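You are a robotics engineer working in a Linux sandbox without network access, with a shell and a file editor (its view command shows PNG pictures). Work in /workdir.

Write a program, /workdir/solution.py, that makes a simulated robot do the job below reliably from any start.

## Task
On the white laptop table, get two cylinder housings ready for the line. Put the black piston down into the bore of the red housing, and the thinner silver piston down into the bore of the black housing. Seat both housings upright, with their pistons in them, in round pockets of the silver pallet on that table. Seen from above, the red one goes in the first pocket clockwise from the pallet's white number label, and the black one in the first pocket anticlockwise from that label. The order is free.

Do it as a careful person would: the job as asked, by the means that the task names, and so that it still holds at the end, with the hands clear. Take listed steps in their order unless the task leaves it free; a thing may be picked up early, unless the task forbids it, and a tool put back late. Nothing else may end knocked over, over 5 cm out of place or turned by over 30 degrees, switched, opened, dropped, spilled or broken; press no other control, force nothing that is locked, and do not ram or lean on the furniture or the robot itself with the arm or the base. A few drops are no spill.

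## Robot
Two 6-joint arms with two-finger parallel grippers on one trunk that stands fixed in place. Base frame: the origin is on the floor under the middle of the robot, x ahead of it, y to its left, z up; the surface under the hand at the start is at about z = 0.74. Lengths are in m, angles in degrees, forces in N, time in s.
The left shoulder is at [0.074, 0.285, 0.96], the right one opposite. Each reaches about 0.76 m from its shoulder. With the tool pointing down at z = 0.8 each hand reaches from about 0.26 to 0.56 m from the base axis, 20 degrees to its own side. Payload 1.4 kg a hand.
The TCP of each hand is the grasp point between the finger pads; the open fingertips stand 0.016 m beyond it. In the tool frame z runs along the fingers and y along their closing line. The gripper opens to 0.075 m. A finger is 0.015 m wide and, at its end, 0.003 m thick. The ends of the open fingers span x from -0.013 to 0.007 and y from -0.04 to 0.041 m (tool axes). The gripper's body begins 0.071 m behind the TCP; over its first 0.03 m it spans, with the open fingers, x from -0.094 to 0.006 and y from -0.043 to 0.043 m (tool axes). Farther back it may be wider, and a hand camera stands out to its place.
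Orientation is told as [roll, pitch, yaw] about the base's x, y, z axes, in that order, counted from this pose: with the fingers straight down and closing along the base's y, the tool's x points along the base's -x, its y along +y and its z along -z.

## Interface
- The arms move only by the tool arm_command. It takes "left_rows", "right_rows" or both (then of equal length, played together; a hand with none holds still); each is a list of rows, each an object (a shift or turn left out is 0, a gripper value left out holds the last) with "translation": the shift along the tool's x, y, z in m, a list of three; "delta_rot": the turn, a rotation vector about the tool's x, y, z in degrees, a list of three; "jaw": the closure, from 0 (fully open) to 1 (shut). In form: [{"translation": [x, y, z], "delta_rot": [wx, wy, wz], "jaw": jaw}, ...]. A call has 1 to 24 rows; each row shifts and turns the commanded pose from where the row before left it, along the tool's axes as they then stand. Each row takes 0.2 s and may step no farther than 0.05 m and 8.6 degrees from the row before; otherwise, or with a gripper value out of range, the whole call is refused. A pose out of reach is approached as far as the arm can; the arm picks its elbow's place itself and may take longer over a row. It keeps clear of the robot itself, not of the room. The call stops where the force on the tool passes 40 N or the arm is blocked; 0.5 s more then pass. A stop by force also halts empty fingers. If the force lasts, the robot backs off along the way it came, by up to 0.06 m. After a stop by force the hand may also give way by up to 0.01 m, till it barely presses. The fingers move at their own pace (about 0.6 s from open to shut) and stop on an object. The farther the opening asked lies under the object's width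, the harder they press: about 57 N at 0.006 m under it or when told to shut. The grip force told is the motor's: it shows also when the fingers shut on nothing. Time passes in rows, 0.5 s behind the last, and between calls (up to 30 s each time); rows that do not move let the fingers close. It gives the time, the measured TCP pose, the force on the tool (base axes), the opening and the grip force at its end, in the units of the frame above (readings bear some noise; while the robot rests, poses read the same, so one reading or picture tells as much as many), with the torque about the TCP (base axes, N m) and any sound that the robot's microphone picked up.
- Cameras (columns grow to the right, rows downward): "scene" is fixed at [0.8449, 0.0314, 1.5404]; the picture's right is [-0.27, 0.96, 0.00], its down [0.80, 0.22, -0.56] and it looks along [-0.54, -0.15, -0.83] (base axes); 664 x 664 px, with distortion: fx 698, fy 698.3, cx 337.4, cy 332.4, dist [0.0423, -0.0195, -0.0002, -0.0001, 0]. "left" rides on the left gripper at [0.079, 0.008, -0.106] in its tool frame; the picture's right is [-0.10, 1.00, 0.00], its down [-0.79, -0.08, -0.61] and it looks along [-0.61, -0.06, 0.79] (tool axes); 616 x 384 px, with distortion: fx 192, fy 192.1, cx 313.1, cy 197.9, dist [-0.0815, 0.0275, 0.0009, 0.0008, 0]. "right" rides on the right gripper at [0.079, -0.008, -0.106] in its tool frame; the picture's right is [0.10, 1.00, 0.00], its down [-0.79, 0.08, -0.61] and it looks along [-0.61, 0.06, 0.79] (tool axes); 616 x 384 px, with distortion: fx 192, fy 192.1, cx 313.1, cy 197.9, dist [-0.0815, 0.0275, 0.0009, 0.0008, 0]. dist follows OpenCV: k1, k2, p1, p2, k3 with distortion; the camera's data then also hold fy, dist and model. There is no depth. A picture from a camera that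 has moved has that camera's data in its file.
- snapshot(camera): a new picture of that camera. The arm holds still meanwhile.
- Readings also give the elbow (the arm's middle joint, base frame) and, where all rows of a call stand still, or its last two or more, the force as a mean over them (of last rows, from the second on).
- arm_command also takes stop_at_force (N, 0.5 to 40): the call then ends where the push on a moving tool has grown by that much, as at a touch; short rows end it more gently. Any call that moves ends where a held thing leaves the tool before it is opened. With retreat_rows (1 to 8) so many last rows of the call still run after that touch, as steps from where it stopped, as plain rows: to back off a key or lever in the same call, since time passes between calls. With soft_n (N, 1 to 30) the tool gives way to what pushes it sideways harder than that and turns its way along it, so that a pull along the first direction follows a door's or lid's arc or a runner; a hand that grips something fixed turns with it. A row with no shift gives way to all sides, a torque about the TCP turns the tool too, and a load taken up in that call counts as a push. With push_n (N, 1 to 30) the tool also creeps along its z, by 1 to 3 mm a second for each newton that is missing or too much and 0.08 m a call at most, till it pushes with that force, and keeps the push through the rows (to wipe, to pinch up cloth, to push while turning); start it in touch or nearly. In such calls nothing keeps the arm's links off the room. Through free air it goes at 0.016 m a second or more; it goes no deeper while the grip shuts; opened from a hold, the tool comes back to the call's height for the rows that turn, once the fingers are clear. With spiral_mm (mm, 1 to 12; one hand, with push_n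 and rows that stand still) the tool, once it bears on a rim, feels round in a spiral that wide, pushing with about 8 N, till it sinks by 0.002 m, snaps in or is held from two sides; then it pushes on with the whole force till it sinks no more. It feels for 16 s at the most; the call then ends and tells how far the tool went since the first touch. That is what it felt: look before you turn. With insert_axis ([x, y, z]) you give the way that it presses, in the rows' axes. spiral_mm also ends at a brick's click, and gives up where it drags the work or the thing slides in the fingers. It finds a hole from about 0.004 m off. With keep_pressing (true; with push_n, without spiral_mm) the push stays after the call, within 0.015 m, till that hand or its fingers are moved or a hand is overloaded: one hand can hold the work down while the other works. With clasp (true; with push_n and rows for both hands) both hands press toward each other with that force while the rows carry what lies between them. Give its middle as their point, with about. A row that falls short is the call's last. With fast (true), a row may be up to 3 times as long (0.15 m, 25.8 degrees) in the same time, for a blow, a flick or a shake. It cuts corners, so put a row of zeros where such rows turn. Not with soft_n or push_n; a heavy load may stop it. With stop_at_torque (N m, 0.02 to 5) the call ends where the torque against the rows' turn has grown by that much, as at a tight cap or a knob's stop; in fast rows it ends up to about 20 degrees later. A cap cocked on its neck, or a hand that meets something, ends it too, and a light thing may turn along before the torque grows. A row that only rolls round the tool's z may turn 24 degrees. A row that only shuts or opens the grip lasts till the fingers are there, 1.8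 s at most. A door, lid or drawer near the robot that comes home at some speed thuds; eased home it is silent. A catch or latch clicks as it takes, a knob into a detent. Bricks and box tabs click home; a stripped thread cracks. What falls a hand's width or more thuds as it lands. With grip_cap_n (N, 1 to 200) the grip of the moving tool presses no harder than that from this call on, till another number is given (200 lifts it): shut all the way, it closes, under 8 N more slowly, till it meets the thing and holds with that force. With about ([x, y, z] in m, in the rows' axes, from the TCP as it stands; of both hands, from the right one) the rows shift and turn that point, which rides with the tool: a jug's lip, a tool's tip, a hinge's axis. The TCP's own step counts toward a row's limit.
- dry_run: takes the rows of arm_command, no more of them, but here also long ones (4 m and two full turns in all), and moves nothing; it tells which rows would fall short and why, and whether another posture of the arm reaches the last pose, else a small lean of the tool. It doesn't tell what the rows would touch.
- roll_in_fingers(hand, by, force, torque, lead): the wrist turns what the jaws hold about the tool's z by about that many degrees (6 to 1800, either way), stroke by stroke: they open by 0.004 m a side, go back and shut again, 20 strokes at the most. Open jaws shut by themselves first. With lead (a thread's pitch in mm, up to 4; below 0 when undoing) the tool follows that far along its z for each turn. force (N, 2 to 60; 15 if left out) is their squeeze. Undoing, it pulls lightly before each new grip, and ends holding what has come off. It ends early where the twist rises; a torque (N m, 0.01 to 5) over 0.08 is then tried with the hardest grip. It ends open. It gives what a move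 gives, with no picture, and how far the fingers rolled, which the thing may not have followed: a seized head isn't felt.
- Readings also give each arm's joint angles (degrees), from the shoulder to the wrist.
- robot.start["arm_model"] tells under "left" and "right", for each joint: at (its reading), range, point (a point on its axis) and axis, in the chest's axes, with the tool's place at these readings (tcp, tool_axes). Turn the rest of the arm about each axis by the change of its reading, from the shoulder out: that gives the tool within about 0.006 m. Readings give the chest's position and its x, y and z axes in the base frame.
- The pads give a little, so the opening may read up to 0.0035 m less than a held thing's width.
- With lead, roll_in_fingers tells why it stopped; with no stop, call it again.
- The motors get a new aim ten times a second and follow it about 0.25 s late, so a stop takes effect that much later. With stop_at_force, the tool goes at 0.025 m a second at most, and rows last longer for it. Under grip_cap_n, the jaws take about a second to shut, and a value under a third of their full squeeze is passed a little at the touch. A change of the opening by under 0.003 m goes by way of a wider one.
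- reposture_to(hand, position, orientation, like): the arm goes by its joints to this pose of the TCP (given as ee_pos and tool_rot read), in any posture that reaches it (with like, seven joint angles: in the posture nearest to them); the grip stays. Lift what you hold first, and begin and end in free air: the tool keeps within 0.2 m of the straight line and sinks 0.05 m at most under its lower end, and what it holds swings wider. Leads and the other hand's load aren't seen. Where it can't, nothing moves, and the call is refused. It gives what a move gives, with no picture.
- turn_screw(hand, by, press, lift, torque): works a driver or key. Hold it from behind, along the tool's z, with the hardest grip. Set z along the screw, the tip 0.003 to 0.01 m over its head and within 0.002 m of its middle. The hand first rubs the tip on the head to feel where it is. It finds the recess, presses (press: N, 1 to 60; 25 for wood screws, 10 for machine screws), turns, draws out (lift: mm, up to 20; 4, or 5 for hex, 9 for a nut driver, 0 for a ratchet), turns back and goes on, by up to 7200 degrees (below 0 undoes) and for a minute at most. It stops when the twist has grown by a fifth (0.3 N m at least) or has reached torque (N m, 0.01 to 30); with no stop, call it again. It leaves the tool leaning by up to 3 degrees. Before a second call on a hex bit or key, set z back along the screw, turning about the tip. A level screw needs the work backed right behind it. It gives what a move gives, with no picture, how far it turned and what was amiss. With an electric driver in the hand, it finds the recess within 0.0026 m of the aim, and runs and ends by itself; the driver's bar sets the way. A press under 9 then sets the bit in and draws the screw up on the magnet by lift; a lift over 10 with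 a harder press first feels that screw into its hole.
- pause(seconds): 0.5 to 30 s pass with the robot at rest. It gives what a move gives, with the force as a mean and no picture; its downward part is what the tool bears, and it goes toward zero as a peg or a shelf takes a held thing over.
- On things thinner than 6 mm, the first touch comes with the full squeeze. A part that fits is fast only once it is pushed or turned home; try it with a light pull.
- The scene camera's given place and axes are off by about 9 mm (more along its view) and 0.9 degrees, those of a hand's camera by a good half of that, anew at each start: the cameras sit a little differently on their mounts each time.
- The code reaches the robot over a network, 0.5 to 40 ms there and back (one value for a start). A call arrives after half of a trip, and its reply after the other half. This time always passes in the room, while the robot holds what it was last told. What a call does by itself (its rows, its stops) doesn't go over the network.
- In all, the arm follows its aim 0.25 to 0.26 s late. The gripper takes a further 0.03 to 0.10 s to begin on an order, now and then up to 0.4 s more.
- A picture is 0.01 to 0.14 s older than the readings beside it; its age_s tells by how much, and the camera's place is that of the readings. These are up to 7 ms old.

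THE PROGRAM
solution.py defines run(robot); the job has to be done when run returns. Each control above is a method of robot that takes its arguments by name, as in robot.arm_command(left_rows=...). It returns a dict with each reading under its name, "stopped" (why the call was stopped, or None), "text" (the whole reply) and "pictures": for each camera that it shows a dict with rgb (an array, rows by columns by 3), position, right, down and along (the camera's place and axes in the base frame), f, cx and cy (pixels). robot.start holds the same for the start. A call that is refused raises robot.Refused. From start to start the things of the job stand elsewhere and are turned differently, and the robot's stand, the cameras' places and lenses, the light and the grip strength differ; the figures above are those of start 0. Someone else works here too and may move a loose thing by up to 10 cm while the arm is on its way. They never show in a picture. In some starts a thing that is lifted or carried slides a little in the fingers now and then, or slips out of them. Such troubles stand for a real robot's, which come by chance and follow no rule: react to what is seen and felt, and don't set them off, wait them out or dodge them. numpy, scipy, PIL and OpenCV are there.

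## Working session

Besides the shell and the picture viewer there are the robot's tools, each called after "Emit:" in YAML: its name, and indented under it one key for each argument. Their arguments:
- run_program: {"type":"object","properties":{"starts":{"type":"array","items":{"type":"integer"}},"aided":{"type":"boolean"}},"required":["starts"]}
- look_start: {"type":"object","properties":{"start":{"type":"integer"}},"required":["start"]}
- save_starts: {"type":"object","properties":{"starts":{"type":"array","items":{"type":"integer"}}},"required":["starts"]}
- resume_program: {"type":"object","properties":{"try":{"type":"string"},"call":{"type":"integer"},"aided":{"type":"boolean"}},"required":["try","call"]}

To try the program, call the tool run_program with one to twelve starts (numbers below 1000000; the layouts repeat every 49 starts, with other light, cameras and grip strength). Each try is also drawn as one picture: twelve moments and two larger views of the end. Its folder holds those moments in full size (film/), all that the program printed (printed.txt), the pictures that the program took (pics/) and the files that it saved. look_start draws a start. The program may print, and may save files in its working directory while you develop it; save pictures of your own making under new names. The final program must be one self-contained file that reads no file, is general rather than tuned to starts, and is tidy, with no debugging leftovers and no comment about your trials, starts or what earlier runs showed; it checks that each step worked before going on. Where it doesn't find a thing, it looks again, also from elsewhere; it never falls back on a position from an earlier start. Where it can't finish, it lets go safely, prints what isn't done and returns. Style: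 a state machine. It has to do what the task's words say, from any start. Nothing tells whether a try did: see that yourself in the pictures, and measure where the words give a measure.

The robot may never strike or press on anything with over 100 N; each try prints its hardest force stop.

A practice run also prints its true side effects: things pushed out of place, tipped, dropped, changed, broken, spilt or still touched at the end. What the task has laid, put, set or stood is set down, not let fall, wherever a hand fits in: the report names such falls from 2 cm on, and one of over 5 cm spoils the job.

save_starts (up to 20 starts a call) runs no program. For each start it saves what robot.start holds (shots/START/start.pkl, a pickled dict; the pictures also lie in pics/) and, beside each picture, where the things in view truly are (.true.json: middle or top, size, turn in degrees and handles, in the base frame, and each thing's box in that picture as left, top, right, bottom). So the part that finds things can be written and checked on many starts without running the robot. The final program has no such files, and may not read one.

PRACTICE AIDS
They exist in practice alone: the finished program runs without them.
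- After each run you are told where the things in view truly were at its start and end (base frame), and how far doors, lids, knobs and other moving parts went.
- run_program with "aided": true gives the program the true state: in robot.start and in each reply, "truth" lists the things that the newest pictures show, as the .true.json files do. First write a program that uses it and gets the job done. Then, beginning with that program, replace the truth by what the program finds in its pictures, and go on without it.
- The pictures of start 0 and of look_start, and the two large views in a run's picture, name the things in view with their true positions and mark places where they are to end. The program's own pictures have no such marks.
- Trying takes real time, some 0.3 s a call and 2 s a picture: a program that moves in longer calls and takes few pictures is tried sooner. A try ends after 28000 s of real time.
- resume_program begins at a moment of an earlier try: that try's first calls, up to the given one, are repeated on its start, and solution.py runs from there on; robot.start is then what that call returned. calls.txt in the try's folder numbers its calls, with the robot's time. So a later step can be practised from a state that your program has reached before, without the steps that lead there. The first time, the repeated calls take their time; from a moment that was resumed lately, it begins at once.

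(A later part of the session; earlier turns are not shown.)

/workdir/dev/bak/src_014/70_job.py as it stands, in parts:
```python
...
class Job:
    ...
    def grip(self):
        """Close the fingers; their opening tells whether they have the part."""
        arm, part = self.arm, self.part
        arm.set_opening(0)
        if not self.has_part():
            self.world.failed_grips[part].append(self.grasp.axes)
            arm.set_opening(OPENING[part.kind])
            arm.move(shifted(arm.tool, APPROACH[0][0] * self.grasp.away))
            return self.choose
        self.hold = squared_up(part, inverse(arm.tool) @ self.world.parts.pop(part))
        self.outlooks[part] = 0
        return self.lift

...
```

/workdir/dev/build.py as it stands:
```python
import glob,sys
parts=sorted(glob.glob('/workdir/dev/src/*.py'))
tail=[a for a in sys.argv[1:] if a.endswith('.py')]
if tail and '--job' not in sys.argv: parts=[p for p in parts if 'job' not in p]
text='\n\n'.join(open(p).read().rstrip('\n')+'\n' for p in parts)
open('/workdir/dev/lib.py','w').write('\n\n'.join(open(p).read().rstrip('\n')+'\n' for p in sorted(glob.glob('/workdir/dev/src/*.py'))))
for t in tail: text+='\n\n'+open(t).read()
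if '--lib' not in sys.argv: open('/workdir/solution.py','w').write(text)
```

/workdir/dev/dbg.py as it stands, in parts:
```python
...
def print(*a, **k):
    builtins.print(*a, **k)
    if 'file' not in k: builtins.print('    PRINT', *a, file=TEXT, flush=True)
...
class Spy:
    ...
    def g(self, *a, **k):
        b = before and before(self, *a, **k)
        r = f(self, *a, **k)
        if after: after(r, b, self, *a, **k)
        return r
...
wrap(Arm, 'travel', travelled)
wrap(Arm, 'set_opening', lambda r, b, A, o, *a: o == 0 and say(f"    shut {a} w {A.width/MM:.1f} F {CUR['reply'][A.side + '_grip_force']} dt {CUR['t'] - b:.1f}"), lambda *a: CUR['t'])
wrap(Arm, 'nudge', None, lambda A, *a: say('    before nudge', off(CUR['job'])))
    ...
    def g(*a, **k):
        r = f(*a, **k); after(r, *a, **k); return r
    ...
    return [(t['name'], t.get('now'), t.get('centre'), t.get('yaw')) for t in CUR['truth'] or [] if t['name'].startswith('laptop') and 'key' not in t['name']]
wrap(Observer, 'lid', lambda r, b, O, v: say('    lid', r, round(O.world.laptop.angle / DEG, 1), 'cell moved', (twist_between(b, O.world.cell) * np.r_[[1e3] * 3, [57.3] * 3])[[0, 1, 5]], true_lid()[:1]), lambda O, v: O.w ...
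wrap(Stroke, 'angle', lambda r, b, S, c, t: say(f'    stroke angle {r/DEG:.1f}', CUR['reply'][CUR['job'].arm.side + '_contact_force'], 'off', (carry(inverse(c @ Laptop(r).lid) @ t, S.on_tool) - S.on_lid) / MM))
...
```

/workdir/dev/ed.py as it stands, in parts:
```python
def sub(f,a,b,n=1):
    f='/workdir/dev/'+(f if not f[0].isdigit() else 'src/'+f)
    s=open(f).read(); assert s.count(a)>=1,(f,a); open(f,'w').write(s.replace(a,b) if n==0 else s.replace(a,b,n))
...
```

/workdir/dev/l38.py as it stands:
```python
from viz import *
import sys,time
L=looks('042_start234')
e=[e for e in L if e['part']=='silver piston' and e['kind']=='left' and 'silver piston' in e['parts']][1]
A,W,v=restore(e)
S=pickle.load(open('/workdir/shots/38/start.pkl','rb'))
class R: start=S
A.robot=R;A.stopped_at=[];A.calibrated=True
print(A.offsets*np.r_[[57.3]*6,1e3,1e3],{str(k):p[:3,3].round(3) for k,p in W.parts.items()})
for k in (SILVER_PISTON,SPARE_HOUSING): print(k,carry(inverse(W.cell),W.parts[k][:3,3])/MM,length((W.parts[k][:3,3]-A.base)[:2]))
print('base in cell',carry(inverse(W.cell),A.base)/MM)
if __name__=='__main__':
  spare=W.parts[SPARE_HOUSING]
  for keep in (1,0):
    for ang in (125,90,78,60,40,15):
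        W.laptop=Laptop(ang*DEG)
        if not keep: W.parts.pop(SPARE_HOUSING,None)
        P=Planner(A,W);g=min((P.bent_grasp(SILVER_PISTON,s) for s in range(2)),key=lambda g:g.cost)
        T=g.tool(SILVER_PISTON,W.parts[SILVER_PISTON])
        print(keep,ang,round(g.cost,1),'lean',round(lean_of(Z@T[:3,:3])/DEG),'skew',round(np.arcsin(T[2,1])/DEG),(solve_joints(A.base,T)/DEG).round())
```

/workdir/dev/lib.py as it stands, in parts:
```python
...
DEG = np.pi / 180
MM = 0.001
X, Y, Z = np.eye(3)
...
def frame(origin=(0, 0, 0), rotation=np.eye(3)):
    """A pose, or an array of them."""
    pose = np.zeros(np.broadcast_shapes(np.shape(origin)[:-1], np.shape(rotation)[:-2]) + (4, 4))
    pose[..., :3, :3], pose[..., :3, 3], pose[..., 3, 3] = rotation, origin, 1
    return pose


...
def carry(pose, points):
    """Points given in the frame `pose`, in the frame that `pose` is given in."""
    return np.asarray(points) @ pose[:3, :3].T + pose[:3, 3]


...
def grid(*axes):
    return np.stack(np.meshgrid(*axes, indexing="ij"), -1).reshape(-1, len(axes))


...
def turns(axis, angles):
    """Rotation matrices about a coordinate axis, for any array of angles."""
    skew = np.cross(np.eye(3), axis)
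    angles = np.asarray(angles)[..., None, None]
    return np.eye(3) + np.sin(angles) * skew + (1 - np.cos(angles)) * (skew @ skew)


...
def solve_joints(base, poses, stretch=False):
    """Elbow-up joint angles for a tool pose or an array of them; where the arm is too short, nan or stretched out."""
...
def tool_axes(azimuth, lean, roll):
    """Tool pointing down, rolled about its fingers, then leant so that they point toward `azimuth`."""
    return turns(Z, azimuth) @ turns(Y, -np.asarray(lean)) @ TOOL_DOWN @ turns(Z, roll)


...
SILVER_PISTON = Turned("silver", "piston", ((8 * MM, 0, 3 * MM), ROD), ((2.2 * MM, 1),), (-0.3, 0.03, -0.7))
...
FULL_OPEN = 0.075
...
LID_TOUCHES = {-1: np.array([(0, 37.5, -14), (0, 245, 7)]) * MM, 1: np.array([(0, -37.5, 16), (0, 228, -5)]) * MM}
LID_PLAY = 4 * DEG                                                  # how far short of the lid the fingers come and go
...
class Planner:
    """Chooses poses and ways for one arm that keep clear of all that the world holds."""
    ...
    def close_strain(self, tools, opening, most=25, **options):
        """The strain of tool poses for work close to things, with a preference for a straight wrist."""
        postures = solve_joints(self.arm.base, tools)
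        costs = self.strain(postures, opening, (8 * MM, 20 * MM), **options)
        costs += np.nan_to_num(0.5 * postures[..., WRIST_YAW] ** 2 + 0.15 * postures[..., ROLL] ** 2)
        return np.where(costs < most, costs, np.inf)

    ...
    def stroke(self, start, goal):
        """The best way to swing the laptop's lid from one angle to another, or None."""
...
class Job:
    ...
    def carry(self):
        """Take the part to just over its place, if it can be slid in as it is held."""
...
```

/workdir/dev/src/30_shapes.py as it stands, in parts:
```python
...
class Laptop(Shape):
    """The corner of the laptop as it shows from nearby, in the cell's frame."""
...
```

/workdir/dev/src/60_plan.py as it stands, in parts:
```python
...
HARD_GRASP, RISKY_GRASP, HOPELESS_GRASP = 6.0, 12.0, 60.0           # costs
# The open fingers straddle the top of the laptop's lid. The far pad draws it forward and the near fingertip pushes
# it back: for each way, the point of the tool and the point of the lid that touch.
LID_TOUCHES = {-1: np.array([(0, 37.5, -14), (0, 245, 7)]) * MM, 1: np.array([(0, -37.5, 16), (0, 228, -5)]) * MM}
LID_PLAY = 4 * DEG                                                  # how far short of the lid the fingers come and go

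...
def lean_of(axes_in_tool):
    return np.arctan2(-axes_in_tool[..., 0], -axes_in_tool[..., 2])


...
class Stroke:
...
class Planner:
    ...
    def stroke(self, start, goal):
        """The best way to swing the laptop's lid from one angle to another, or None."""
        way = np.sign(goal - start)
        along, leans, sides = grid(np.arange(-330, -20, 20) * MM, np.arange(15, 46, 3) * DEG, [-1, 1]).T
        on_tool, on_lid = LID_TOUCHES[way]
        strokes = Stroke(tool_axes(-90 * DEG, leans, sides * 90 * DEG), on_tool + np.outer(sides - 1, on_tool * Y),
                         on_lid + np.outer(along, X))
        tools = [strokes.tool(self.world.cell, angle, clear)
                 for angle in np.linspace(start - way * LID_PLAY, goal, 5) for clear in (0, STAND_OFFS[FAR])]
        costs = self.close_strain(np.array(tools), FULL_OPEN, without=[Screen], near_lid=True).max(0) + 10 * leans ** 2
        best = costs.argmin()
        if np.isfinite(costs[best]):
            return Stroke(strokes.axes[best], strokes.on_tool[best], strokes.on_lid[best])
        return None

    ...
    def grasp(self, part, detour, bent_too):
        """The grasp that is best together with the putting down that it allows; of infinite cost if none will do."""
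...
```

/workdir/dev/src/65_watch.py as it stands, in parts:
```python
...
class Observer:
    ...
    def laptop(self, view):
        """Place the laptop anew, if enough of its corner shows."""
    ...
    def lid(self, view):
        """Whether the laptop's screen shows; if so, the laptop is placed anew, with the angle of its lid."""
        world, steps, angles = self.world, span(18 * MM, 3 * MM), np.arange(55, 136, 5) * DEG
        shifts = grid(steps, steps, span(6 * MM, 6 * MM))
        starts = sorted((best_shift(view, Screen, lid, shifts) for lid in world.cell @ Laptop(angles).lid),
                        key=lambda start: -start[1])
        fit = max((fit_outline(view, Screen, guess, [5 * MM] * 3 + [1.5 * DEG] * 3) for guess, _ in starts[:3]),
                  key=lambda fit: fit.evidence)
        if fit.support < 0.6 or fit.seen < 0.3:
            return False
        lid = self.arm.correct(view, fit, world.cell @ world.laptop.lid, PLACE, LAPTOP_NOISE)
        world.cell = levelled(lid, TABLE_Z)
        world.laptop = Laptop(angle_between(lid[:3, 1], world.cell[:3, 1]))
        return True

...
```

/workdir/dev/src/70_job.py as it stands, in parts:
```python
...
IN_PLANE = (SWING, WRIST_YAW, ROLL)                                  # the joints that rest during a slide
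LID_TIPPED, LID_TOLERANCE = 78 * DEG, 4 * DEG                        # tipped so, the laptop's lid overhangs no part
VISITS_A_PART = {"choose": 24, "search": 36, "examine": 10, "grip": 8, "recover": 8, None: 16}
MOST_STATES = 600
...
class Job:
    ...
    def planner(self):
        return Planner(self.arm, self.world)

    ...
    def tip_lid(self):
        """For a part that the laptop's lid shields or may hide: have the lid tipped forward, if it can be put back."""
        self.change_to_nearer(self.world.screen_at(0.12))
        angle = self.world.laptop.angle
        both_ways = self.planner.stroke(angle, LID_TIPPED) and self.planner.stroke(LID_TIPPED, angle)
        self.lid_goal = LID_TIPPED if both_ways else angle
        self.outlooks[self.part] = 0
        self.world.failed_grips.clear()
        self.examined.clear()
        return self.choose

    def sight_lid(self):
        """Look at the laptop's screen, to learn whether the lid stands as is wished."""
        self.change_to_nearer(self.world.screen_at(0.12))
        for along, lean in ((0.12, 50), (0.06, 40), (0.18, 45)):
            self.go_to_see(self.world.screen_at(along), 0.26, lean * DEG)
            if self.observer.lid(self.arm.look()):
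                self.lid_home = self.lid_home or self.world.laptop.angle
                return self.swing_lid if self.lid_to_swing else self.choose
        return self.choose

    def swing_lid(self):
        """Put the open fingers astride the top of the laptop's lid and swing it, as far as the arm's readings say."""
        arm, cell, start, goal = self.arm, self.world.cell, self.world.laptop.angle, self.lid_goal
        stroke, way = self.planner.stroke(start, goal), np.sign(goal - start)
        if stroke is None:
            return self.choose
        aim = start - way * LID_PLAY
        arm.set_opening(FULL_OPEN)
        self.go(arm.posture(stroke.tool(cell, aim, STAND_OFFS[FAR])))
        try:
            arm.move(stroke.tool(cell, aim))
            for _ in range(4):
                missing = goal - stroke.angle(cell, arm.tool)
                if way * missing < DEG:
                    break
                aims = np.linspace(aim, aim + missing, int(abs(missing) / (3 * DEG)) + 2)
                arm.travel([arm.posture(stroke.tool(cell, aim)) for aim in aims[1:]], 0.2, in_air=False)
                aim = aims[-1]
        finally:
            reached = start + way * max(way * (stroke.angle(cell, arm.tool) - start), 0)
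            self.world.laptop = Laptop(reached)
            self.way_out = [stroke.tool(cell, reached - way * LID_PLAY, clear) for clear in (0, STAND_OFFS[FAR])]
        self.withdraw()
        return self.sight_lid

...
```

```bash
cd /workdir/dev; cp -r src bak/src_052; sed -n '/^class Laptop/,/^class Fingers/p' src/30_shapes.py | head -70; grep -h "stroke angle" ../runs/051_start581/log.txt; cat > l39.py <<'E'
from l38 import *
W.laptop=Laptop(125*DEG);P=Planner(A,W)
print(P.stroke(125*DEG,78*DEG),P.stroke(78*DEG,125*DEG))
class S2(Stroke):
    def tool(self, cell, angle, clear=0.0):
        axes = turns(X, K * (angle - 90 * DEG)) @ self.axes
        touch = carry(Laptop(angle).lid, self.on_lid)
        return cell @ frame(touch - np.einsum("...ij,...j", axes, self.on_tool + clear * Z), axes)
for K in (0.3,0.6):
  for start,goal in ((125,50),(50,125)):
    start*=DEG;goal*=DEG;way=np.sign(goal-start)
    on_tool,on_lid=LID_TOUCHES[way]
    for v in (130,150,170,190,210):
        swung,leans,sides=grid(np.arange(50,111,10)*DEG,np.arange(6,46,3)*DEG,[-1,1]).T
        st=S2(turns(Y,swung)@tool_axes(-90*DEG,leans,sides*90*DEG),on_tool+np.outer(sides-1,on_tool*Y),np.array([on_lid[1]-.25,v*MM,on_lid[2]])+0*np.outer(sides,X))
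        tools=np.array([st.tool(W.cell,a,c) for a in np.linspace(start-way*LID_PLAY,goal,5) for c in (0,.06)])
        c=P.close_strain(tools,FULL_OPEN,without=[Screen],near_lid=True).max(0)+10*leans**2;b=c.argmin()
        print(K,way,v,round(c[b],1),swung[b]/DEG,round(leans[b]/DEG),sides[b],(solve_joints(A.base,tools[[0,-2],b])/DEG).round().tolist())
E
python l39.py
```

```text
class Laptop(Shape):
    """The corner of the laptop as it shows from nearby, in the cell's frame."""
    angle: float = 125 * DEG                            # by which the lid is open
    faint = 10.0
    hinge = 29 * MM * Z
    lid_faces = np.array([-5, 7]) * MM

    @property
    def lid(self):
        return frame(self.hinge, turns(X, self.angle))

    def outline(self, eye):
        beside, _, behind = carry(inverse(self.lid), eye)
        lid = [line((0, 0.01, z), (0, 0.2, z), 40, out * Z if beside > 0 else X, 1)
               for z, out in zip(self.lid_faces, (-1, 1)) if (beside > 0) != ((behind - z) * out > 0)]
        if behind < -0.01:
            lid.append(Screen.edges[(Screen.edges[:, 0] > -0.12) & (Screen.edges[:, 1] < 0.2)])
        rear, z = Cell.laptop[0, 1], MM if beside > 0 else Cell.laptop_height
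        base = [line((0, rear + 4 * MM, z), (0, 0.13, z), 30, -Z if beside > 0 else X, 1)]
        if beside > 0.02 and eye[1] > 0:
            base.append(line((0, rear, 3 * MM), (0, rear, 21 * MM), 8, -Y, 1))
        return np.vstack([placed_outline(self.lid, edges) for edges in lid] + base)


class Pallet(Shape):
    """The pallet's top face; its x axis points at the number label."""
    top_z = 0.781
    half_size = np.array([62, 88.5]) * MM
    pocket = np.array([34, 55.5]) * MM
    pocket_depth = 4 * MM
    edges = np.vstack(
        [ring(20.6 * MM, 0.25 * MM, 48, 1, (sx * 34 * MM, sy * 55.5 * MM)) for sx in (-1, 1) for sy in (-1, 1)]
        + [ring(4.1 * MM, 0, 12, 1, (sx * 11 * MM, sy * 72.5 * MM)) for sx in (-1, 1) for sy in (-1, 1)]
        + [ring(2.6 * MM, 0, 12, 1),
           polygon(np.array([[41, -23.2], [56.6, -23.2], [56.6, 27.2], [41, 27.2]]) * MM, 2 * MM, -1),
           polygon(np.array([[57.2, -71.3], [57.2, 71.3], [46.2, 82.3], [-46.2, 82.3], [-57.2, 71.3],
                             [-57.2, -71.3], [-46.2, -82.3], [46.2, -82.3]]) * MM, 4 * MM, 0)])

    @classmethod
    def outline(cls, eye):
        return cls.edges


@dataclass
class Fingers(Shape):
    stroke angle 128.4 [1.1, 0.4, 2.1] off [ 0.4 -0.3 -0. ]
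    stroke angle 82.0 [4.4, -3.9, 3.9] off [-0.1 13.1  0.4]
    stroke angle 78.1 [2.3, -2.0, 2.5] off [ 0.4 13.4  0.4]
    stroke angle 78.1 [2.3, -2.0, 2.5] off [ 0.4 13.4  0.4]
    stroke angle 75.7 [1.6, 1.5, 2.3] off [-0.4 -2.6  0.1]
    stroke angle 122.4 [-5.8, 5.2, -1.4] off [ 0.4 -9.3  0.2]
    stroke angle 125.5 [-8.7, 9.0, -3.3] off [ 0.3 -9.1  0.2]
    stroke angle 125.5 [-8.7, 9.0, -3.3] off [ 0.3 -9.1  0.2]
[ 1.16  0.38  0.37  3.07  1.04  0.91 15.33  5.32] {'silver housing': array([0.73, 0.32, 0.74]), 'black housing': array([ 0.46, -0.03,  0.78]), 'red housing': array([0.39, 0.05, 0.78]), 'black piston': array([0.39, 0.05, 0.78]), 'silver piston': array([0.8 , 0.26, 0.74])}
silver piston [-33.94 -57.58   0.  ] 0.7212720999632426
silver housing [ 52.31 -54.06   0.  ] 0.6578821745964046
base in cell [496.08 431.61 220.  ]
None None
0.3 -1.0 130 2.3 90.0 6 1.0 [[7.0, 80.0, 42.0, -31.0, 47.0, -10.0], [-7.0, 56.0, 103.0, -70.0, 34.0, 11.0]]
0.3 -1.0 150 3.2 90.0 12 1.0 [[6.0, 78.0, 42.0, -27.0, 41.0, -9.0], [-10.0, 52.0, 107.0, -72.0, 25.0, 11.0]]
0.3 -1.0 170 4.7 90.0 15 1.0 [[6.0, 80.0, 35.0, -21.0, 38.0, -9.0], [-13.0, 49.0, 110.0, -72.0, 19.0, 11.0]]
0.3 -1.0 190 inf 50.0 6 -1.0 [[8.0, nan, nan, nan, 40.0, -145.0], [-12.0, 38.0, 104.0, -13.0, 14.0, -149.0]]
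0.3 -1.0 210 inf 50.0 6 -1.0 [[9.0, nan, nan, nan, 40.0, -144.0], [-13.0, 34.0, 106.0, -12.0, 13.0, -150.0]]
0.3 1.0 130 3.2 80.0 27 1.0 [[-9.0, 50.0, 108.0, -66.0, 9.0, 17.0], [7.0, 70.0, 49.0, -14.0, 27.0, 2.0]]
0.3 1.0 150 4.1 80.0 30 1.0 [[-11.0, 47.0, 112.0, -67.0, 4.0, 17.0], [6.0, 70.0, 46.0, -11.0, 24.0, 2.0]]
0.3 1.0 170 5.6 80.0 33 1.0 [[-14.0, 44.0, 115.0, -68.0, -2.0, 16.0], [6.0, 71.0, 41.0, -6.0, 21.0, 2.0]]
0.3 1.0 190 7.4 80.0 39 1.0 [[-18.0, 41.0, 118.0, -70.0, -12.0, 17.0], [5.0, 69.0, 39.0, -4.0, 14.0, 2.0]]
0.3 1.0 210 10.4 80.0 45 1.0 [[-23.0, 39.0, 119.0, -71.0, -22.0, 17.0], [4.0, 70.0, 34.0, 1.0, 7.0, 1.0]]
0.6 -1.0 130 7.0 80.0 21 1.0 [[4.0, 79.0, 30.0, 1.0, 33.0, -8.0], [-14.0, 56.0, 104.0, -70.0, 10.0, 26.0]]
0.6 -1.0 150 inf 50.0 6 -1.0 [[8.0, nan, nan, nan, 45.0, -150.0], [-10.0, 46.0, 103.0, -26.0, 10.0, -140.0]]
0.6 -1.0 170 inf 50.0 6 -1.0 [[9.0, nan, nan, nan, 46.0, -149.0], [-11.0, 42.0, 106.0, -25.0, 9.0, -141.0]]
0.6 -1.0 190 inf 50.0 6 -1.0 [[9.0, nan, nan, nan, 46.0, -149.0], [-13.0, 39.0, 108.0, -23.0, 7.0, -142.0]]
0.6 -1.0 210 inf 50.0 6 -1.0 [[10.0, nan, nan, nan, 46.0, -148.0], [-14.0, 36.0, 109.0, -22.0, 6.0, -142.0]]
0.6 1.0 130 inf 50.0 6 -1.0 [[-4.0, 46.0, 96.0, -20.0, 13.0, -135.0], [11.0, nan, nan, nan, 46.0, -146.0]]
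0.6 1.0 150 inf 50.0 6 -1.0 [[-6.0, 43.0, 99.0, -19.0, 12.0, -136.0], [12.0, nan, nan, nan, 46.0, -145.0]]
0.6 1.0 170 inf 50.0 6 -1.0 [[-7.0, 39.0, 101.0, -18.0, 11.0, -137.0], [12.0, nan, nan, nan, 46.0, -144.0]]
0.6 1.0 190 inf 50.0 6 -1.0 [[-8.0, 36.0, 103.0, -17.0, 10.0, -137.0], [13.0, nan, nan, nan, 46.0, -143.0]]
0.6 1.0 210 inf 50.0 6 -1.0 [[-10.0, 33.0, 105.0, -16.0, 9.0, -138.0], [13.0, nan, nan, nan, 46.0, -143.0]]
```

```bash
cd /workdir/dev; cat > /tmp/e.py <<'E'
from ed import *
sub('60_plan.py','''# The open fingers straddle the top of the laptop's lid. The far pad draws it forward and the near fingertip pushes
# it back: for each way, the point of the tool and the point of the lid that touch.
LID_TOUCHES = {-1: np.array([(0, 37.5, -14), (0, 245, 7)]) * MM, 1: np.array([(0, -37.5, 16), (0, 228, -5)]) * MM}
''','''# The open fingers straddle an edge of the laptop's lid. The far pad draws it forward and the near fingertip pushes
# it back: for each way, the point of the tool that touches, and the point of the lid if that were at its corner.
LID_TOUCHES = {-1: np.array([(0, 37.5, -14), (-9, 245, 7)]) * MM, 1: np.array([(0, -37.5, 16), (-25, 228, -5)]) * MM}
''')
sub('60_plan.py','''        """The best way to swing the laptop's lid from one angle to another, or None."""
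        way = np.sign(goal - start)
        along, leans, sides = grid(np.arange(-330, -20, 20) * MM, np.arange(15, 46, 3) * DEG, [-1, 1]).T
        on_tool, on_lid = LID_TOUCHES[way]
        strokes = Stroke(tool_axes(-90 * DEG, leans, sides * 90 * DEG), on_tool + np.outer(sides - 1, on_tool * Y),
                         on_lid + np.outer(along, X))
''','''        """The best way to swing the laptop's lid from one angle to another, by its top or else its side; or None."""
        way = np.sign(goal - start)
        on_tool, (side, top, face) = LID_TOUCHES[way]
        spots = np.r_[grid(np.arange(-330, -20, 20) * MM, [top], [face]), grid([side], [0.14, 0.155, 0.17], [face])]
        numbers, leans, rolls = grid(range(len(spots)), np.arange(12, 46, 3) * DEG, [-1, 1]).T
        on_lid = spots[numbers.astype(int)]
        lower = top - on_lid[:, 1]
        strokes = Stroke(turns(Y, 85 * DEG * (lower > 0)) @ tool_axes(-90 * DEG, leans, rolls * 90 * DEG),
                         on_tool + np.outer(rolls - 1, on_tool * Y), on_lid)
''')
sub('60_plan.py','np.arange(12, 46, 3)','np.arange(15, 46, 3)')
sub('60_plan.py','''near_lid=True).max(0) + 10 * leans ** 2
        best = costs.argmin()
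''','''near_lid=True).max(0)
        best = np.argmin(costs + 10 * leans ** 2 + 20 * (lower > 0) + 150 * lower)
''')
sub('65_watch.py','np.arange(55, 136, 5)','np.arange(40, 136, 5)')
sub('70_job.py','''LID_TIPPED, LID_TOLERANCE = 78 * DEG, 4 * DEG                        # tipped so, the laptop's lid overhangs no part
''','''# Tipped to the first angle, the laptop's lid overhangs no part; at the second, the arm can pass over it.
LID_TIPS, LID_TOLERANCE = np.radians([78, 50]), 4 * DEG
''')
sub('70_job.py','''        angle = self.world.laptop.angle
        both_ways = self.planner.stroke(angle, LID_TIPPED) and self.planner.stroke(LID_TIPPED, angle)
        self.lid_goal = LID_TIPPED if both_ways else angle
''','''        part, tipped = self.part, copy.copy(self.world)
        self.lid_goal = angle = self.world.laptop.angle
        for goal in LID_TIPS:
            if self.planner.stroke(angle, goal) and self.planner.stroke(goal, angle):
                self.lid_goal, tipped.laptop = goal, Laptop(goal)
                if part not in tipped.parts or Planner(self.arm, tipped).grasp(part, 0, False).cost < RISKY_GRASP:
                    break
''')
sub('70_job.py','''        self.outlooks[self.part] = 0
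        self.world.failed_grips.clear()''','''        self.outlooks[part] = 0
        self.world.failed_grips.clear()''')
sub('70_job.py','''                return self.swing_lid if self.lid_to_swing else self.choose
        return self.choose
''','''                break
        return self.swing_lid if self.lid_home and self.lid_to_swing else self.choose
''')
sub('70_job.py',"astride the top of the laptop's lid","astride an edge of the laptop's lid")
E
PYTHONPATH=.:$PYTHONPATH python /tmp/e.py; sed -i 's/lambda r, b, A, o, \*a: o == 0 and say/lambda r, b, A, o, *a: o < 0.007 and say/' dbg.py; python build.py --lib; python lint.py | tail -1; cat > l39.py <<'E'
from l38 import *
W.laptop=Laptop(125*DEG);P=Planner(A,W)
for a,b in((125,78),(78,125),(125,50),(50,125)):
    s=P.stroke(a*DEG,b*DEG);print(a,b,s and (s.on_lid,s.axes[:,2],(solve_joints(A.base,s.tool(W.cell,125*DEG))/DEG).round()))
for ang in (78,55,50,45,40):
  W.laptop=Laptop(ang*DEG)
  for bent in (0,1):
    t=time.time();g=P.grasp(SILVER_PISTON,6,bent)
    if g.cost<np.inf:
        T=g.tool(SILVER_PISTON,W.parts[SILVER_PISTON])
        print(ang,bent,round(g.cost,1),'lean',round(lean_of(Z@T[:3,:3])/DEG),'skew',round(np.arcsin(T[2,1])/DEG),(solve_joints(A.base,T)/DEG).round(),round(time.time()-t))
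E
python l39.py
```

```text
lines 2472 long 0
[ 1.16  0.38  0.37  3.07  1.04  0.91 15.33  5.32] {'silver housing': array([0.73, 0.32, 0.74]), 'black housing': array([ 0.46, -0.03,  0.78]), 'red housing': array([0.39, 0.05, 0.78]), 'black piston': array([0.39, 0.05, 0.78]), 'silver piston': array([0.8 , 0.26, 0.74])}
silver piston [-33.94 -57.58   0.  ] 0.7212720999632426
silver housing [ 52.31 -54.06   0.  ] 0.6578821745964046
base in cell [496.08 431.61 220.  ]
125 78 (array([-0.01,  0.17,  0.01]), array([-0.89, -0.45, -0.08]), array([  2.,  72.,  43., -16.,  22.,  -3.]))
78 125 (array([-0.03,  0.17, -0.01]), array([-0.84, -0.54, -0.07]), array([  6.,  70.,  47., -16.,  21.,  -2.]))
125 50 (array([-0.01,  0.17,  0.01]), array([-0.89, -0.45, -0.08]), array([  2.,  72.,  43., -16.,  22.,  -3.]))
50 125 (array([-0.03,  0.17, -0.01]), array([-0.89, -0.45, -0.08]), array([  8.,  75.,  37., -11.,  28.,  -2.]))
78 0 26.3 lean 45 skew -45 [  1.  84.  37.  -1.  11. -48.] 0
78 1 23.0 lean 47 skew -45 [  1.  85.  37.  -3.  11. -48.] 10
55 0 15.9 lean 50 skew -35 [ -2.  82.  39.   1.   0. -42.] 1
55 1 14.5 lean 53 skew -29 [ -2.  83.  37.   2.  -0. -35.] 10
50 0 13.7 lean 55 skew 25 [-2. 83. 35.  5. 18. 41.] 0
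50 1 12.5 lean 57 skew 21 [-2. 83. 35.  4. 15. 34.] 9
45 0 12.9 lean 55 skew 25 [-2. 83. 35.  5. 18. 41.] 0
45 1 12.0 lean 57 skew 19 [-3. 83. 35.  4. 12. 29.] 9
40 0 12.4 lean 55 skew 25 [-3. 82. 38.  2. 10. 36.] 0
40 1 11.3 lean 57 skew 20 [-3. 83. 36.  3. 11. 30.] 9
```

```bash
cd /workdir/dev; python build.py dbg.py --job
```

```text
(no output)
```

Emit:
run_program:
  starts: [38,87,136,185]
  aided: true

```text
start 38: the program ran to its end; ended at 385 s after 226 calls; force stops 0; side effects: laptop lid was changed; picture: runs/052_start38/film.png
truly, at the start (base frame, m): large piston middle [0.534, 0.423, 0.752], turned -3.0 degrees; housing red top [0.639, 0.286, 0.743], turned -147.0 degrees; small piston middle [0.79, 0.244, 0.752], turned -160.0 degrees; housing black top [0.5, 0.332, 0.743], turned 42.0 degrees; large-bore housing middle [0.639, 0.286, 0.752], turned -157.0 degrees; fourth pocket of pallet 04 top [0.383, 0.045, 0.777], turned -140.0 degrees; small-bore housing middle [0.5, 0.332, 0.752], turned 136.0 degrees; second pocket of pallet 04 top [0.455, -0.039, 0.777], turned -140.0 degrees; carrier pallet middle [0.445, 0.025, 0.76], turned -140.0 degrees; air pressure knob middle [0.263, 0.574, 0.943], turned to 180.0 degrees (shut 0.0, open 240.0); network lead middle [0.434, 0.302, 0.745]; teaching pin middle [0.3, 0.581, 0.805], turned -135.0 degrees; small piston middle [0.401, 0.65, 0.818], turned -135.0 degrees; network plug tab middle [0.604, 0.132, 0.765], turned to -0.0 degrees (shut 0.0, open 18.0); network plug middle [0.603, 0.132, 0.754], turned -47.0 degrees; large piston middle [0.381, 0.67, 0.818], turned -135.0 degrees
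truly, at the end (base frame, m): large piston middle [0.382, 0.045, 0.792], turned -67.0 degrees; housing red top [0.382, 0.046, 0.78], turned 171.0 degrees; small piston middle [0.455, -0.04, 0.792], turned 136.0 degrees; housing black top [0.456, -0.04, 0.78], turned -23.0 degrees; large-bore housing middle [0.382, 0.046, 0.789], turned 161.0 degrees; fourth pocket of pallet 04 top [0.383, 0.045, 0.777], turned -139.0 degrees; small-bore housing middle [0.456, -0.04, 0.789], turned 71.0 degrees; second pocket of pallet 04 top [0.455, -0.039, 0.777], turned -139.0 degrees; network lead middle [0.435, 0.302, 0.745]
truly, parts that move: air pressure knob turns from 0 (shut) to 240 (open) degrees: 180 at the start, 180 to 180 on the way, 180 at the end; network plug tab turns from 0 (shut) to 18 (open) degrees: -0 at the start, -0 to -0 on the way, -0 at the end; laptop lid turns from 0 (shut) to 135 (open) degrees: 125.1 at the start, 52.9 to 135 on the way, 135 at the end
approach: something holds the arm back
swing_lid: something holds the arm back
Not done: the laptop's lid is not back as it was.
Done: both housings are in their pockets, each with its piston.

start 87: the program ran to its end; ended at 696 s after 358 calls; force stops 1, the hardest at 40 N; side effects: laptop lid was changed; picture: runs/052_start87/film.png
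truly, at the start (base frame, m): large piston middle [0.534, 0.423, 0.752], turned -3.0 degrees; housing red top [0.639, 0.286, 0.743], turned -147.0 degrees; small piston middle [0.79, 0.244, 0.752], turned -160.0 degrees; housing black top [0.5, 0.332, 0.743], turned 42.0 degrees; large-bore housing middle [0.639, 0.286, 0.752], turned -157.0 degrees; fourth pocket of pallet 04 top [0.383, 0.045, 0.777], turned -140.0 degrees; small-bore housing middle [0.5, 0.332, 0.752], turned 136.0 degrees; second pocket of pallet 04 top [0.455, -0.039, 0.777], turned -140.0 degrees; network lead middle [0.434, 0.302, 0.745]; carrier pallet middle [0.445, 0.025, 0.76], turned -140.0 degrees; teaching pin middle [0.3, 0.581, 0.805], turned -135.0 degrees; small piston middle [0.401, 0.65, 0.818], turned -135.0 degrees; large piston middle [0.381, 0.67, 0.818], turned -135.0 degrees; small piston middle [0.418, 0.668, 0.818], turned -135.0 degrees; network plug tab middle [0.604, 0.132, 0.765], turned to -0.0 degrees (shut 0.0, open 18.0); network plug middle [0.603, 0.132, 0.754], turned -47.0 degrees
truly, at the end (base frame, m): large piston middle [0.383, 0.045, 0.792], turned -86.0 degrees; housing red top [0.383, 0.046, 0.78], turned -172.0 degrees; small piston middle [0.8, 0.272, 0.746], turned 179.0 degrees; housing black top [0.455, -0.039, 0.78], turned -38.0 degrees; large-bore housing middle [0.383, 0.046, 0.789], turned 178.0 degrees; fourth pocket of pallet 04 top [0.383, 0.045, 0.777], turned -140.0 degrees; small-bore housing middle [0.455, -0.039, 0.789], turned 56.0 degrees; second pocket of pallet 04 top [0.455, -0.039, 0.777], turned -140.0 degrees; teaching pin middle [0.3, 0.581, 0.805], turned -135.0 degrees; network lead middle [0.434, 0.302, 0.745]
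truly, parts that move: network plug tab turns from 0 (shut) to 18 (open) degrees: -0 at the start, -0 to -0 on the way, -0 at the end; laptop lid turns from 0 (shut) to 135 (open) degrees: 125.1 at the start, 50.5 to 135 on the way, 135 at the end
swing_lid: stopped in row 13 (left hand): the force on the tool passed its limit at 40 N (the readings are from after the stop); the commanded pose is now the measured one
recover: something holds the arm back
Not done: the silver piston is not in its place.
Not done: the laptop's lid is not back as it was.

start 136: the program ran to its end; ended at 653 s after 321 calls; force stops 0; side effects: laptop lid was changed; picture: runs/052_start136/film.png
truly, at the start (base frame, m): large piston middle [0.535, 0.423, 0.752], turned -3.0 degrees; housing red top [0.639, 0.286, 0.743], turned -147.0 degrees; small piston middle [0.79, 0.244, 0.752], turned -160.0 degrees; housing black top [0.5, 0.332, 0.743], turned 42.0 degrees; large-bore housing middle [0.639, 0.286, 0.752], turned -157.0 degrees; fourth pocket of pallet 04 top [0.383, 0.045, 0.777], turned -140.0 degrees; small-bore housing middle [0.5, 0.332, 0.752], turned 136.0 degrees; second pocket of pallet 04 top [0.455, -0.039, 0.777], turned -140.0 degrees; air pressure knob middle [0.263, 0.574, 0.943], turned to 180.0 degrees (shut 0.0, open 240.0); teaching pin middle [0.3, 0.581, 0.805], turned -135.0 degrees; carrier pallet middle [0.445, 0.025, 0.76], turned -140.0 degrees; large piston middle [0.381, 0.67, 0.818], turned -135.0 degrees; small piston middle [0.401, 0.65, 0.818], turned -135.0 degrees; small piston middle [0.419, 0.668, 0.818], turned -135.0 degrees; large piston middle [0.416, 0.705, 0.818], turned -135.0 degrees; small piston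 middle [0.436, 0.685, 0.818], turned -135.0 degrees
truly, at the end (base frame, m): large piston middle [0.381, 0.046, 0.792], turned -52.0 degrees; housing red top [0.382, 0.046, 0.78], turned 171.0 degrees; small piston middle [0.822, 0.253, 0.746], turned 82.0 degrees; housing black top [0.455, -0.04, 0.78], turned -2.0 degrees; large-bore housing middle [0.382, 0.046, 0.789], turned 161.0 degrees; fourth pocket of pallet 04 top [0.383, 0.045, 0.777], turned -140.0 degrees; small-bore housing middle [0.455, -0.04, 0.789], turned 92.0 degrees; second pocket of pallet 04 top [0.455, -0.039, 0.777], turned -140.0 degrees; air pressure knob middle [0.263, 0.574, 0.943], turned to 180.0 degrees (shut 0.0, open 240.0); network lead middle [0.434, 0.302, 0.745]
truly, parts that move: air pressure knob turns from 0 (shut) to 240 (open) degrees: 180 at the start, 180 to 180 on the way, 180 at the end; network plug tab turns from 0 (shut) to 18 (open) degrees: -0 at the start, -0 to -0 on the way, -0 at the end; laptop lid turns from 0 (shut) to 135 (open) degrees: 125.1 at the start, 52.2 to 135 on the way, 135 at the end
approach: something holds the arm back
Not done: the silver piston is not in its place.
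Not done: the laptop's lid is not back as it was.

start 185: the program ran to its end; ended at 873 s after 453 calls; force stops 0; side effects: laptop lid was changed; picture: runs/052_start185/film.png
truly, at the start (base frame, m): large piston middle [0.535, 0.423, 0.752], turned -3.0 degrees; housing red top [0.639, 0.286, 0.743], turned -147.0 degrees; small piston middle [0.79, 0.244, 0.752], turned -160.0 degrees; housing black top [0.5, 0.332, 0.743], turned 42.0 degrees; large-bore housing middle [0.639, 0.286, 0.752], turned -157.0 degrees; fourth pocket of pallet 04 top [0.383, 0.045, 0.777], turned -140.0 degrees; small-bore housing middle [0.5, 0.332, 0.752], turned 136.0 degrees; second pocket of pallet 04 top [0.455, -0.039, 0.777], turned -140.0 degrees; network lead middle [0.434, 0.302, 0.745]; carrier pallet middle [0.445, 0.025, 0.76], turned -140.0 degrees; teaching pin middle [0.3, 0.581, 0.805], turned -135.0 degrees; network plug tab middle [0.604, 0.132, 0.765], turned to -0.0 degrees (shut 0.0, open 18.0); small piston middle [0.401, 0.65, 0.818], turned -135.0 degrees; network plug middle [0.603, 0.132, 0.754], turned -47.0 degrees; small piston middle [0.419, 0.668, 0.818], turned -135.0 degrees; large piston middle [0.381, 0.67, 0.818], turned -135.0 degrees
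truly, at the end (base frame, m): large piston middle [0.382, 0.046, 0.792], turned -61.0 degrees; housing red top [0.382, 0.046, 0.78], turned -170.0 degrees; small piston middle [0.81, 0.241, 0.752], turned -172.0 degrees; housing black top [0.455, -0.04, 0.78], turned -6.0 degrees; large-bore housing middle [0.382, 0.046, 0.789], turned -180.0 degrees; fourth pocket of pallet 04 top [0.383, 0.045, 0.777], turned -140.0 degrees; small-bore housing middle [0.455, -0.04, 0.789], turned 88.0 degrees; second pocket of pallet 04 top [0.455, -0.039, 0.777], turned -140.0 degrees; teaching pin middle [0.3, 0.581, 0.805], turned -135.0 degrees; network lead middle [0.434, 0.302, 0.745]
truly, parts that move: network plug tab turns from 0 (shut) to 18 (open) degrees: -0 at the start, -0 to -0 on the way, -0 at the end; laptop lid turns from 0 (shut) to 135 (open) degrees: 125.1 at the start, 81.7 to 135 on the way, 134.7 at the end
approach: something holds the arm back
approach: something holds the arm back
approach: something holds the arm back
approach: something holds the arm back
approach: something holds the arm back
approach: something holds the arm back
approach: something holds the arm back
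approach: something holds the arm back
swing_lid: something holds the arm back
Not done: the silver piston is not in its place.
```

```bash
cd /workdir/dev; cp bak/solution_clean_048.py ../solution.py; cp -r src bak/src_side1; for s in 38 87; do echo == $s; grep -E "_lid|    lid |stroke angle|PRINT|STOP" ../runs/052_start$s/log.txt | cut -c1-170 | sed 's/cpu[0-9]*//; s/silver piston/sp/; s/cell moved//; s/laptop lid//' ; done
```

```text
== 38
 152.0 c88 tip_lid sp l w56.2 q[-1. 62. 57.  9. 14. 12.] 
 152.0 c88 sight_lid sp l w56.2 q[-1. 62. 57.  9. 14. 12.] 
    lid True 124.8  [ 2.  -0.1 -0.2] [('', 125.1, [0.906, 0.146, 0.869], None)]
 157.1 c90 swing_lid sp l w56.2 q[-9. 29. 75. 22. -1. -1.] 
    stroke angle 127.9 [-17.2, 0.4, 1.5] off [-1.3  5.3  0.2]
    stroke angle 61.6 [3.2, 6.1, 2.7] off [ 25.1 -11.4  -0.5]
    stroke angle 52.6 [2.8, 5.7, 1.5] off [25.2 -9.3 -0.4]
    stroke angle 50.5 [-3.7, 6.5, 5.6] off [24.  -9.6 -0.4]
    stroke angle 50.5 [-3.7, 6.5, 5.6] off [24.  -9.6 -0.4]
 181.8 c101 sight_lid sp l w75.0 q[-14.  43. 121. -76.   9.  11.] 
    lid False 50.5  [0. 0. 0.] [('', 52.9, [0.8, 0.047, 0.869], None)]
    lid False 50.5  [0. 0. 0.] [('', 52.9, [0.8, 0.047, 0.869], None)]
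    lid True 52.4  [ 2.1 -0.5  0.2] [('', 52.9, [0.8, 0.047, 0.869], None)]
    PRINT approach: something holds the arm back
 326.4 c195 sight_lid None l w12.2 q[-43.  47.  69.  34.  -1.  -1.] 
    lid False 52.4  [0. 0. 0.] [('', 52.9, [0.8, 0.047, 0.868], None)]
    lid False 52.4  [0. 0. 0.] [('', 52.9, [0.8, 0.047, 0.868], None)]
    lid True 52.3  [ 3.3 -0.7 -0.2] [('', 52.9, [0.8, 0.047, 0.868], None)]
 337.2 c201 swing_lid None l w12.2 q[-19.  32.  62.  36.  -1.  -1.] 
    stroke angle 48.7 [-4.7, 0.6, 3.1] off [ 0.2  0.6 -0. ]
    stroke angle 117.0 [-14.2, -3.6, 1.6] off [-14.4 -18.    0.5]
    stroke angle 138.8 [-6.2, -1.0, 6.8] off [ -1.  -63.3   1.9]
    stroke angle 138.8 [-6.2, -1.0, 6.8] off [ -1.  -63.3   1.9]
    PRINT swing_lid: something holds the arm back
 370.2 c214 sight_lid None l w74.9 q[  9.  62.  58. -22.  24.  -4.] 
    lid True 134.7  [-1.9  0.5  0.3] [('', 135.0, [0.919, 0.157, 0.855], None)]
 373.3 c216 swing_lid None l w74.9 q[-9. 34. 72. 20. -1. -1.] 
 373.3 c216 sight_lid None l w74.9 q[-9. 34. 72. 20. -1. -1.] 
    lid True 134.8  [ 0.1 -0.1 -0.1] [('', 135.0, [0.919, 0.157, 0.855], None)]
 374.6 c218 swing_lid None l w74.9 q[-9. 33. 72. 22. -1. -1.] 
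 374.6 c218 sight_lid None l w74.9 q[-9. 33. 72. 22. -1. -1.] 
    lid True 134.7  [0.1 0.1 0.1] [('', 135.0, [0.919, 0.157, 0.855], None)]
 375.8 c220 swing_lid None l w74.9 q[-9. 33. 72. 22. -1. -1.] 
 375.8 c220 sight_lid None l w74.9 q[-9. 33. 72. 22. -1. -1.] 
    lid True 134.6  [ 0.4 -0.3 -0.1] [('', 135.0, [0.919, 0.157, 0.855], None)]
 377.1 c222 swing_lid None l w74.9 q[-9. 33. 72. 22. -1. -1.] 
 377.1 c222 sight_lid None l w74.9 q[-9. 33. 72. 22. -1. -1.] 
    lid True 134.8  [-0.7  0.3  0.1] [('', 135.0, [0.919, 0.157, 0.855], None)]
    PRINT Not done: the laptop's lid is not back as it was.
    PRINT Done: both housings are in their pockets, each with its piston.
== 87
 196.6 c131 tip_lid sp l w24.1 q[-5. 52. 68. 12. -1. -1.] 
 196.6 c131 sight_lid sp l w24.1 q[-5. 52. 68. 12. -1. -1.] 
    lid True 124.4  [ 0.   0.4 -0.1] [('', 125.1, [0.906, 0.146, 0.869], None)]
 200.8 c133 swing_lid sp l w24.1 q[-9. 31. 72. 23. -1. -1.] 
    stroke angle 129.2 [-17.0, 0.2, 1.7] off [11.5 20.8  0.9]
    stroke angle 62.9 [-3.6, 9.5, 5.4] off [24.  -3.9 -0.2]
    stroke angle 50.3 [-2.1, 6.5, 4.4] off [21.3 -2.8 -0.1]
    stroke angle 50.3 [-2.1, 6.5, 4.4] off [21.3 -2.8 -0.1]
 222.8 c142 sight_lid sp l w75.3 q[-16.  44. 120. -76.   6.  11.] 
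    lid False 50.3  [0. 0. 0.] [('', 50.5, [0.797, 0.045, 0.865], None)]
    lid False 50.3  [0. 0. 0.] [('', 50.5, [0.797, 0.045, 0.865], None)]
    lid True 49.5  [ 9.1 -1.1 -0. ] [('', 50.5, [0.797, 0.045, 0.865], None)]
 648.8 c331 sight_lid None l w24.0 q[-43.  48.  69.  34.  -1.  -1.] 
    lid True 49.9  [-2.5  1.7 -1.4] [('', 50.5, [0.797, 0.045, 0.865], None)]
 653.1 c333 swing_lid None l w24.0 q[-18.  18.  93.  16.  -1.  -1.] 
    stroke angle 47.0 [-5.4, 2.2, 3.2] off [ 0.8  0.9 -0. ]
    stroke angle 113.9 [-9.9, -3.6, 0.9] off [-15.3 -16.5   0.5]
    STOP/SOUND stopped in row 13 (left hand): the force on the tool passed its limit at 40 N (the readings are from after the stop); the commanded pose is now the measure
    stroke angle 134.4 [12.3, 1.5, -3.7] off [ -3.2 -57.8   1.9]
    PRINT swing_lid: stopped in row 13 (left hand): the force on the tool passed its limit at 40 N (the readings are from after the stop); the commanded pose is now the m
    PRINT recover: something holds the arm back
 681.4 c346 sight_lid None l w75.1 q[  9.  62.  63. -29.  27.  -3.] 
    lid True 134.4  [-3.1  0.6 -0.2] [('', 135.0, [0.918, 0.157, 0.855], None)]
 684.4 c348 swing_lid None l w75.1 q[-8. 36. 68. 23. -0. -1.] 
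 684.4 c348 sight_lid None l w75.1 q[-8. 36. 68. 23. -0. -1.] 
    lid True 134.3  [ 0.4 -0.1  0. ] [('', 135.0, [0.918, 0.157, 0.855], None)]
 685.7 c350 swing_lid None l w75.1 q[-8. 34. 70. 23. -1. -1.] 
 685.7 c350 sight_lid None l w75.1 q[-8. 34. 70. 23. -1. -1.] 
    lid True 134.6  [-1.2 -0.1  0. ] [('', 135.0, [0.918, 0.157, 0.855], None)]
 686.9 c352 swing_lid None l w75.1 q[-8. 34. 70. 23. -1. -0.] 
 686.9 c352 sight_lid None l w75.1 q[-8. 34. 70. 23. -1. -0.] 
    lid True 134.6  [-0.2  0.1 -0. ] [('', 135.0, [0.918, 0.157, 0.855], None)]
 688.2 c354 swing_lid None l w75.1 q[-8. 34. 70. 23. -1. -0.] 
 688.2 c354 sight_lid None l w75.1 q[-8. 34. 70. 23. -1. -0.] 
    lid True 134.6  [0.8 0.3 0. ] [('', 135.0, [0.918, 0.157, 0.855], None)]
    PRINT Not done: the sp is not in its place.
    PRINT Not done: the laptop's lid is not back as it was.
```

```bash
cd /workdir/dev; for s in 136 185; do echo == $s; grep -E "_lid|    lid |stroke angle|STOP" ../runs/052_start$s/log.txt | cut -c1-150 | sed 's/cpu[0-9]*//; s/silver piston/sp/; s/cell moved//; s/laptop lid//' | head -24; done
```

```text
== 136
 186.0 c119 tip_lid sp l w12.3 q[-0. 54. 63. 16. 13. 15.] 
 186.0 c119 sight_lid sp l w12.3 q[-0. 54. 63. 16. 13. 15.] 
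    lid True 125.1  [ 0.6 -0.  -0.6] [('', 125.1, [0.907, 0.146, 0.869], None)]
 190.4 c121 swing_lid sp l w12.3 q[-9. 31. 73. 22. -1.  1.] 
    stroke angle 129.3 [-17.2, -0.2, 2.2] off [ 1.6 -1.2 -0.1]
    stroke angle 65.2 [-0.4, 7.3, 4.3] off [26.8 -9.3 -0.4]
    stroke angle 55.1 [-0.1, 7.9, 4.5] off [27.  -8.2 -0.4]
    stroke angle 49.2 [-2.4, 7.9, 3.2] off [24.7 -8.2 -0.4]
    stroke angle 49.2 [-2.4, 7.9, 3.2] off [24.7 -8.2 -0.4]
 215.0 c131 sight_lid sp l w74.9 q[-15.  44. 120. -76.   7.  13.] 
    lid False 49.2  [0. 0. 0.] [('', 52.2, [0.8, 0.046, 0.868], None)]
    lid False 49.2  [0. 0. 0.] [('', 52.2, [0.8, 0.046, 0.868], None)]
    lid True 52.1  [ 4.9 -0.9 -0. ] [('', 52.2, [0.8, 0.046, 0.868], None)]
 605.1 c297 sight_lid None l w24.4 q[-44.  48.  63.  45.  -1.   0.] 
    lid True 52.4  [ 2.2 -0.   0.2] [('', 52.2, [0.8, 0.046, 0.868], None)]
 609.4 c299 swing_lid None l w24.4 q[-18.  16.  95.  16.  -2.   0.] 
    stroke angle 48.4 [-2.6, -0.7, 0.3] off [ 0.5 -0.6  0. ]
    stroke angle 117.3 [-17.0, -3.7, 1.4] off [-14.7  -9.1   0.3]
    stroke angle 134.7 [4.2, -1.8, 6.5] off [ -3.3 -45.9   1.3]
    stroke angle 134.7 [4.2, -1.8, 6.5] off [ -3.3 -45.9   1.3]
 638.7 c309 sight_lid None l w74.9 q[  7.  58.  67. -26.  16.  -2.] 
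    lid True 135.3  [-4.  -0.4 -0.1] [('', 135.0, [0.918, 0.157, 0.855], None)]
 641.5 c311 swing_lid None l w74.9 q[-9. 36. 69. 22. -3.  1.] 
 641.5 c311 sight_lid None l w74.9 q[-9. 36. 69. 22. -3.  1.] 
== 185
 189.0 c109 tip_lid sp l w55.9 q[-39.  51.  66.  23.  -2.  -2.] 
 189.0 c109 sight_lid sp l w55.9 q[-39.  51.  66.  23.  -2.  -2.] 
    lid True 125.0  [ 0.3 -0.2 -0.2] [('', 125.1, [0.907, 0.146, 0.869], None)]
 199.1 c111 swing_lid sp l w55.9 q[-10.  30.  75.  21.  -2.  -1.] 
    stroke angle 129.9 [-18.3, 0.1, 3.2] off [ 3.5 -4.9 -0.2]
    stroke angle 87.5 [9.8, 3.1, -3.0] off [ 22.7 -15.2  -0.7]
    stroke angle 78.9 [6.0, 5.4, 0.5] off [ 22.3 -14.1  -0.6]
    stroke angle 78.9 [6.0, 5.4, 0.5] off [ 22.3 -14.1  -0.6]
 215.9 c119 sight_lid sp l w75.0 q[ -6.  42. 106. -58.  17.   5.] 
    lid True 83.0  [ 0.4 -0.8  0.1] [('', 83.8, [0.845, 0.089, 0.892], None)]
 219.2 c121 swing_lid sp l w75.0 q[-15.  35.  68.  22.  -1.  -2.] 
    stroke angle 87.0 [-8.2, 0.9, 1.4] off [-0.5  2.5  0.1]
    stroke angle 80.7 [10.9, 1.5, -2.1] off [ 4.6 -6.3 -0.3]
    stroke angle 79.7 [10.0, 1.4, -2.6] off [ 7.  -4.9 -0.2]
    stroke angle 78.5 [9.4, 1.4, -2.0] off [ 8.3 -4.2 -0.2]
    stroke angle 78.5 [9.4, 1.4, -2.0] off [ 8.3 -4.2 -0.2]
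 232.2 c130 sight_lid sp l w74.6 q[ -1.  40. 104. -53.  30.   5.] 
    lid True 81.1  [ 0.   0.  -0.1] [('', 81.7, [0.842, 0.086, 0.891], None)]
 820.5 c426 sight_lid None l w12.2 q[-44.  47.  64.  44.  -1.  -2.] 
    lid True 81.0  [ 0.8 -0.1  0.3] [('', 81.7, [0.842, 0.086, 0.891], None)]
 825.1 c428 swing_lid None l w12.2 q[-15.  37.  66.  23.  -2.  -1.] 
    stroke angle 77.9 [-5.1, 0.9, 0.9] off [-0.2  2.6 -0.1]
    stroke angle 117.7 [-11.8, -3.3, 1.4] off [-14.6  -5.1   0.1]
    stroke angle 122.4 [-15.4, -4.2, 2.3] off [-16.7  15.9  -0.5]
```

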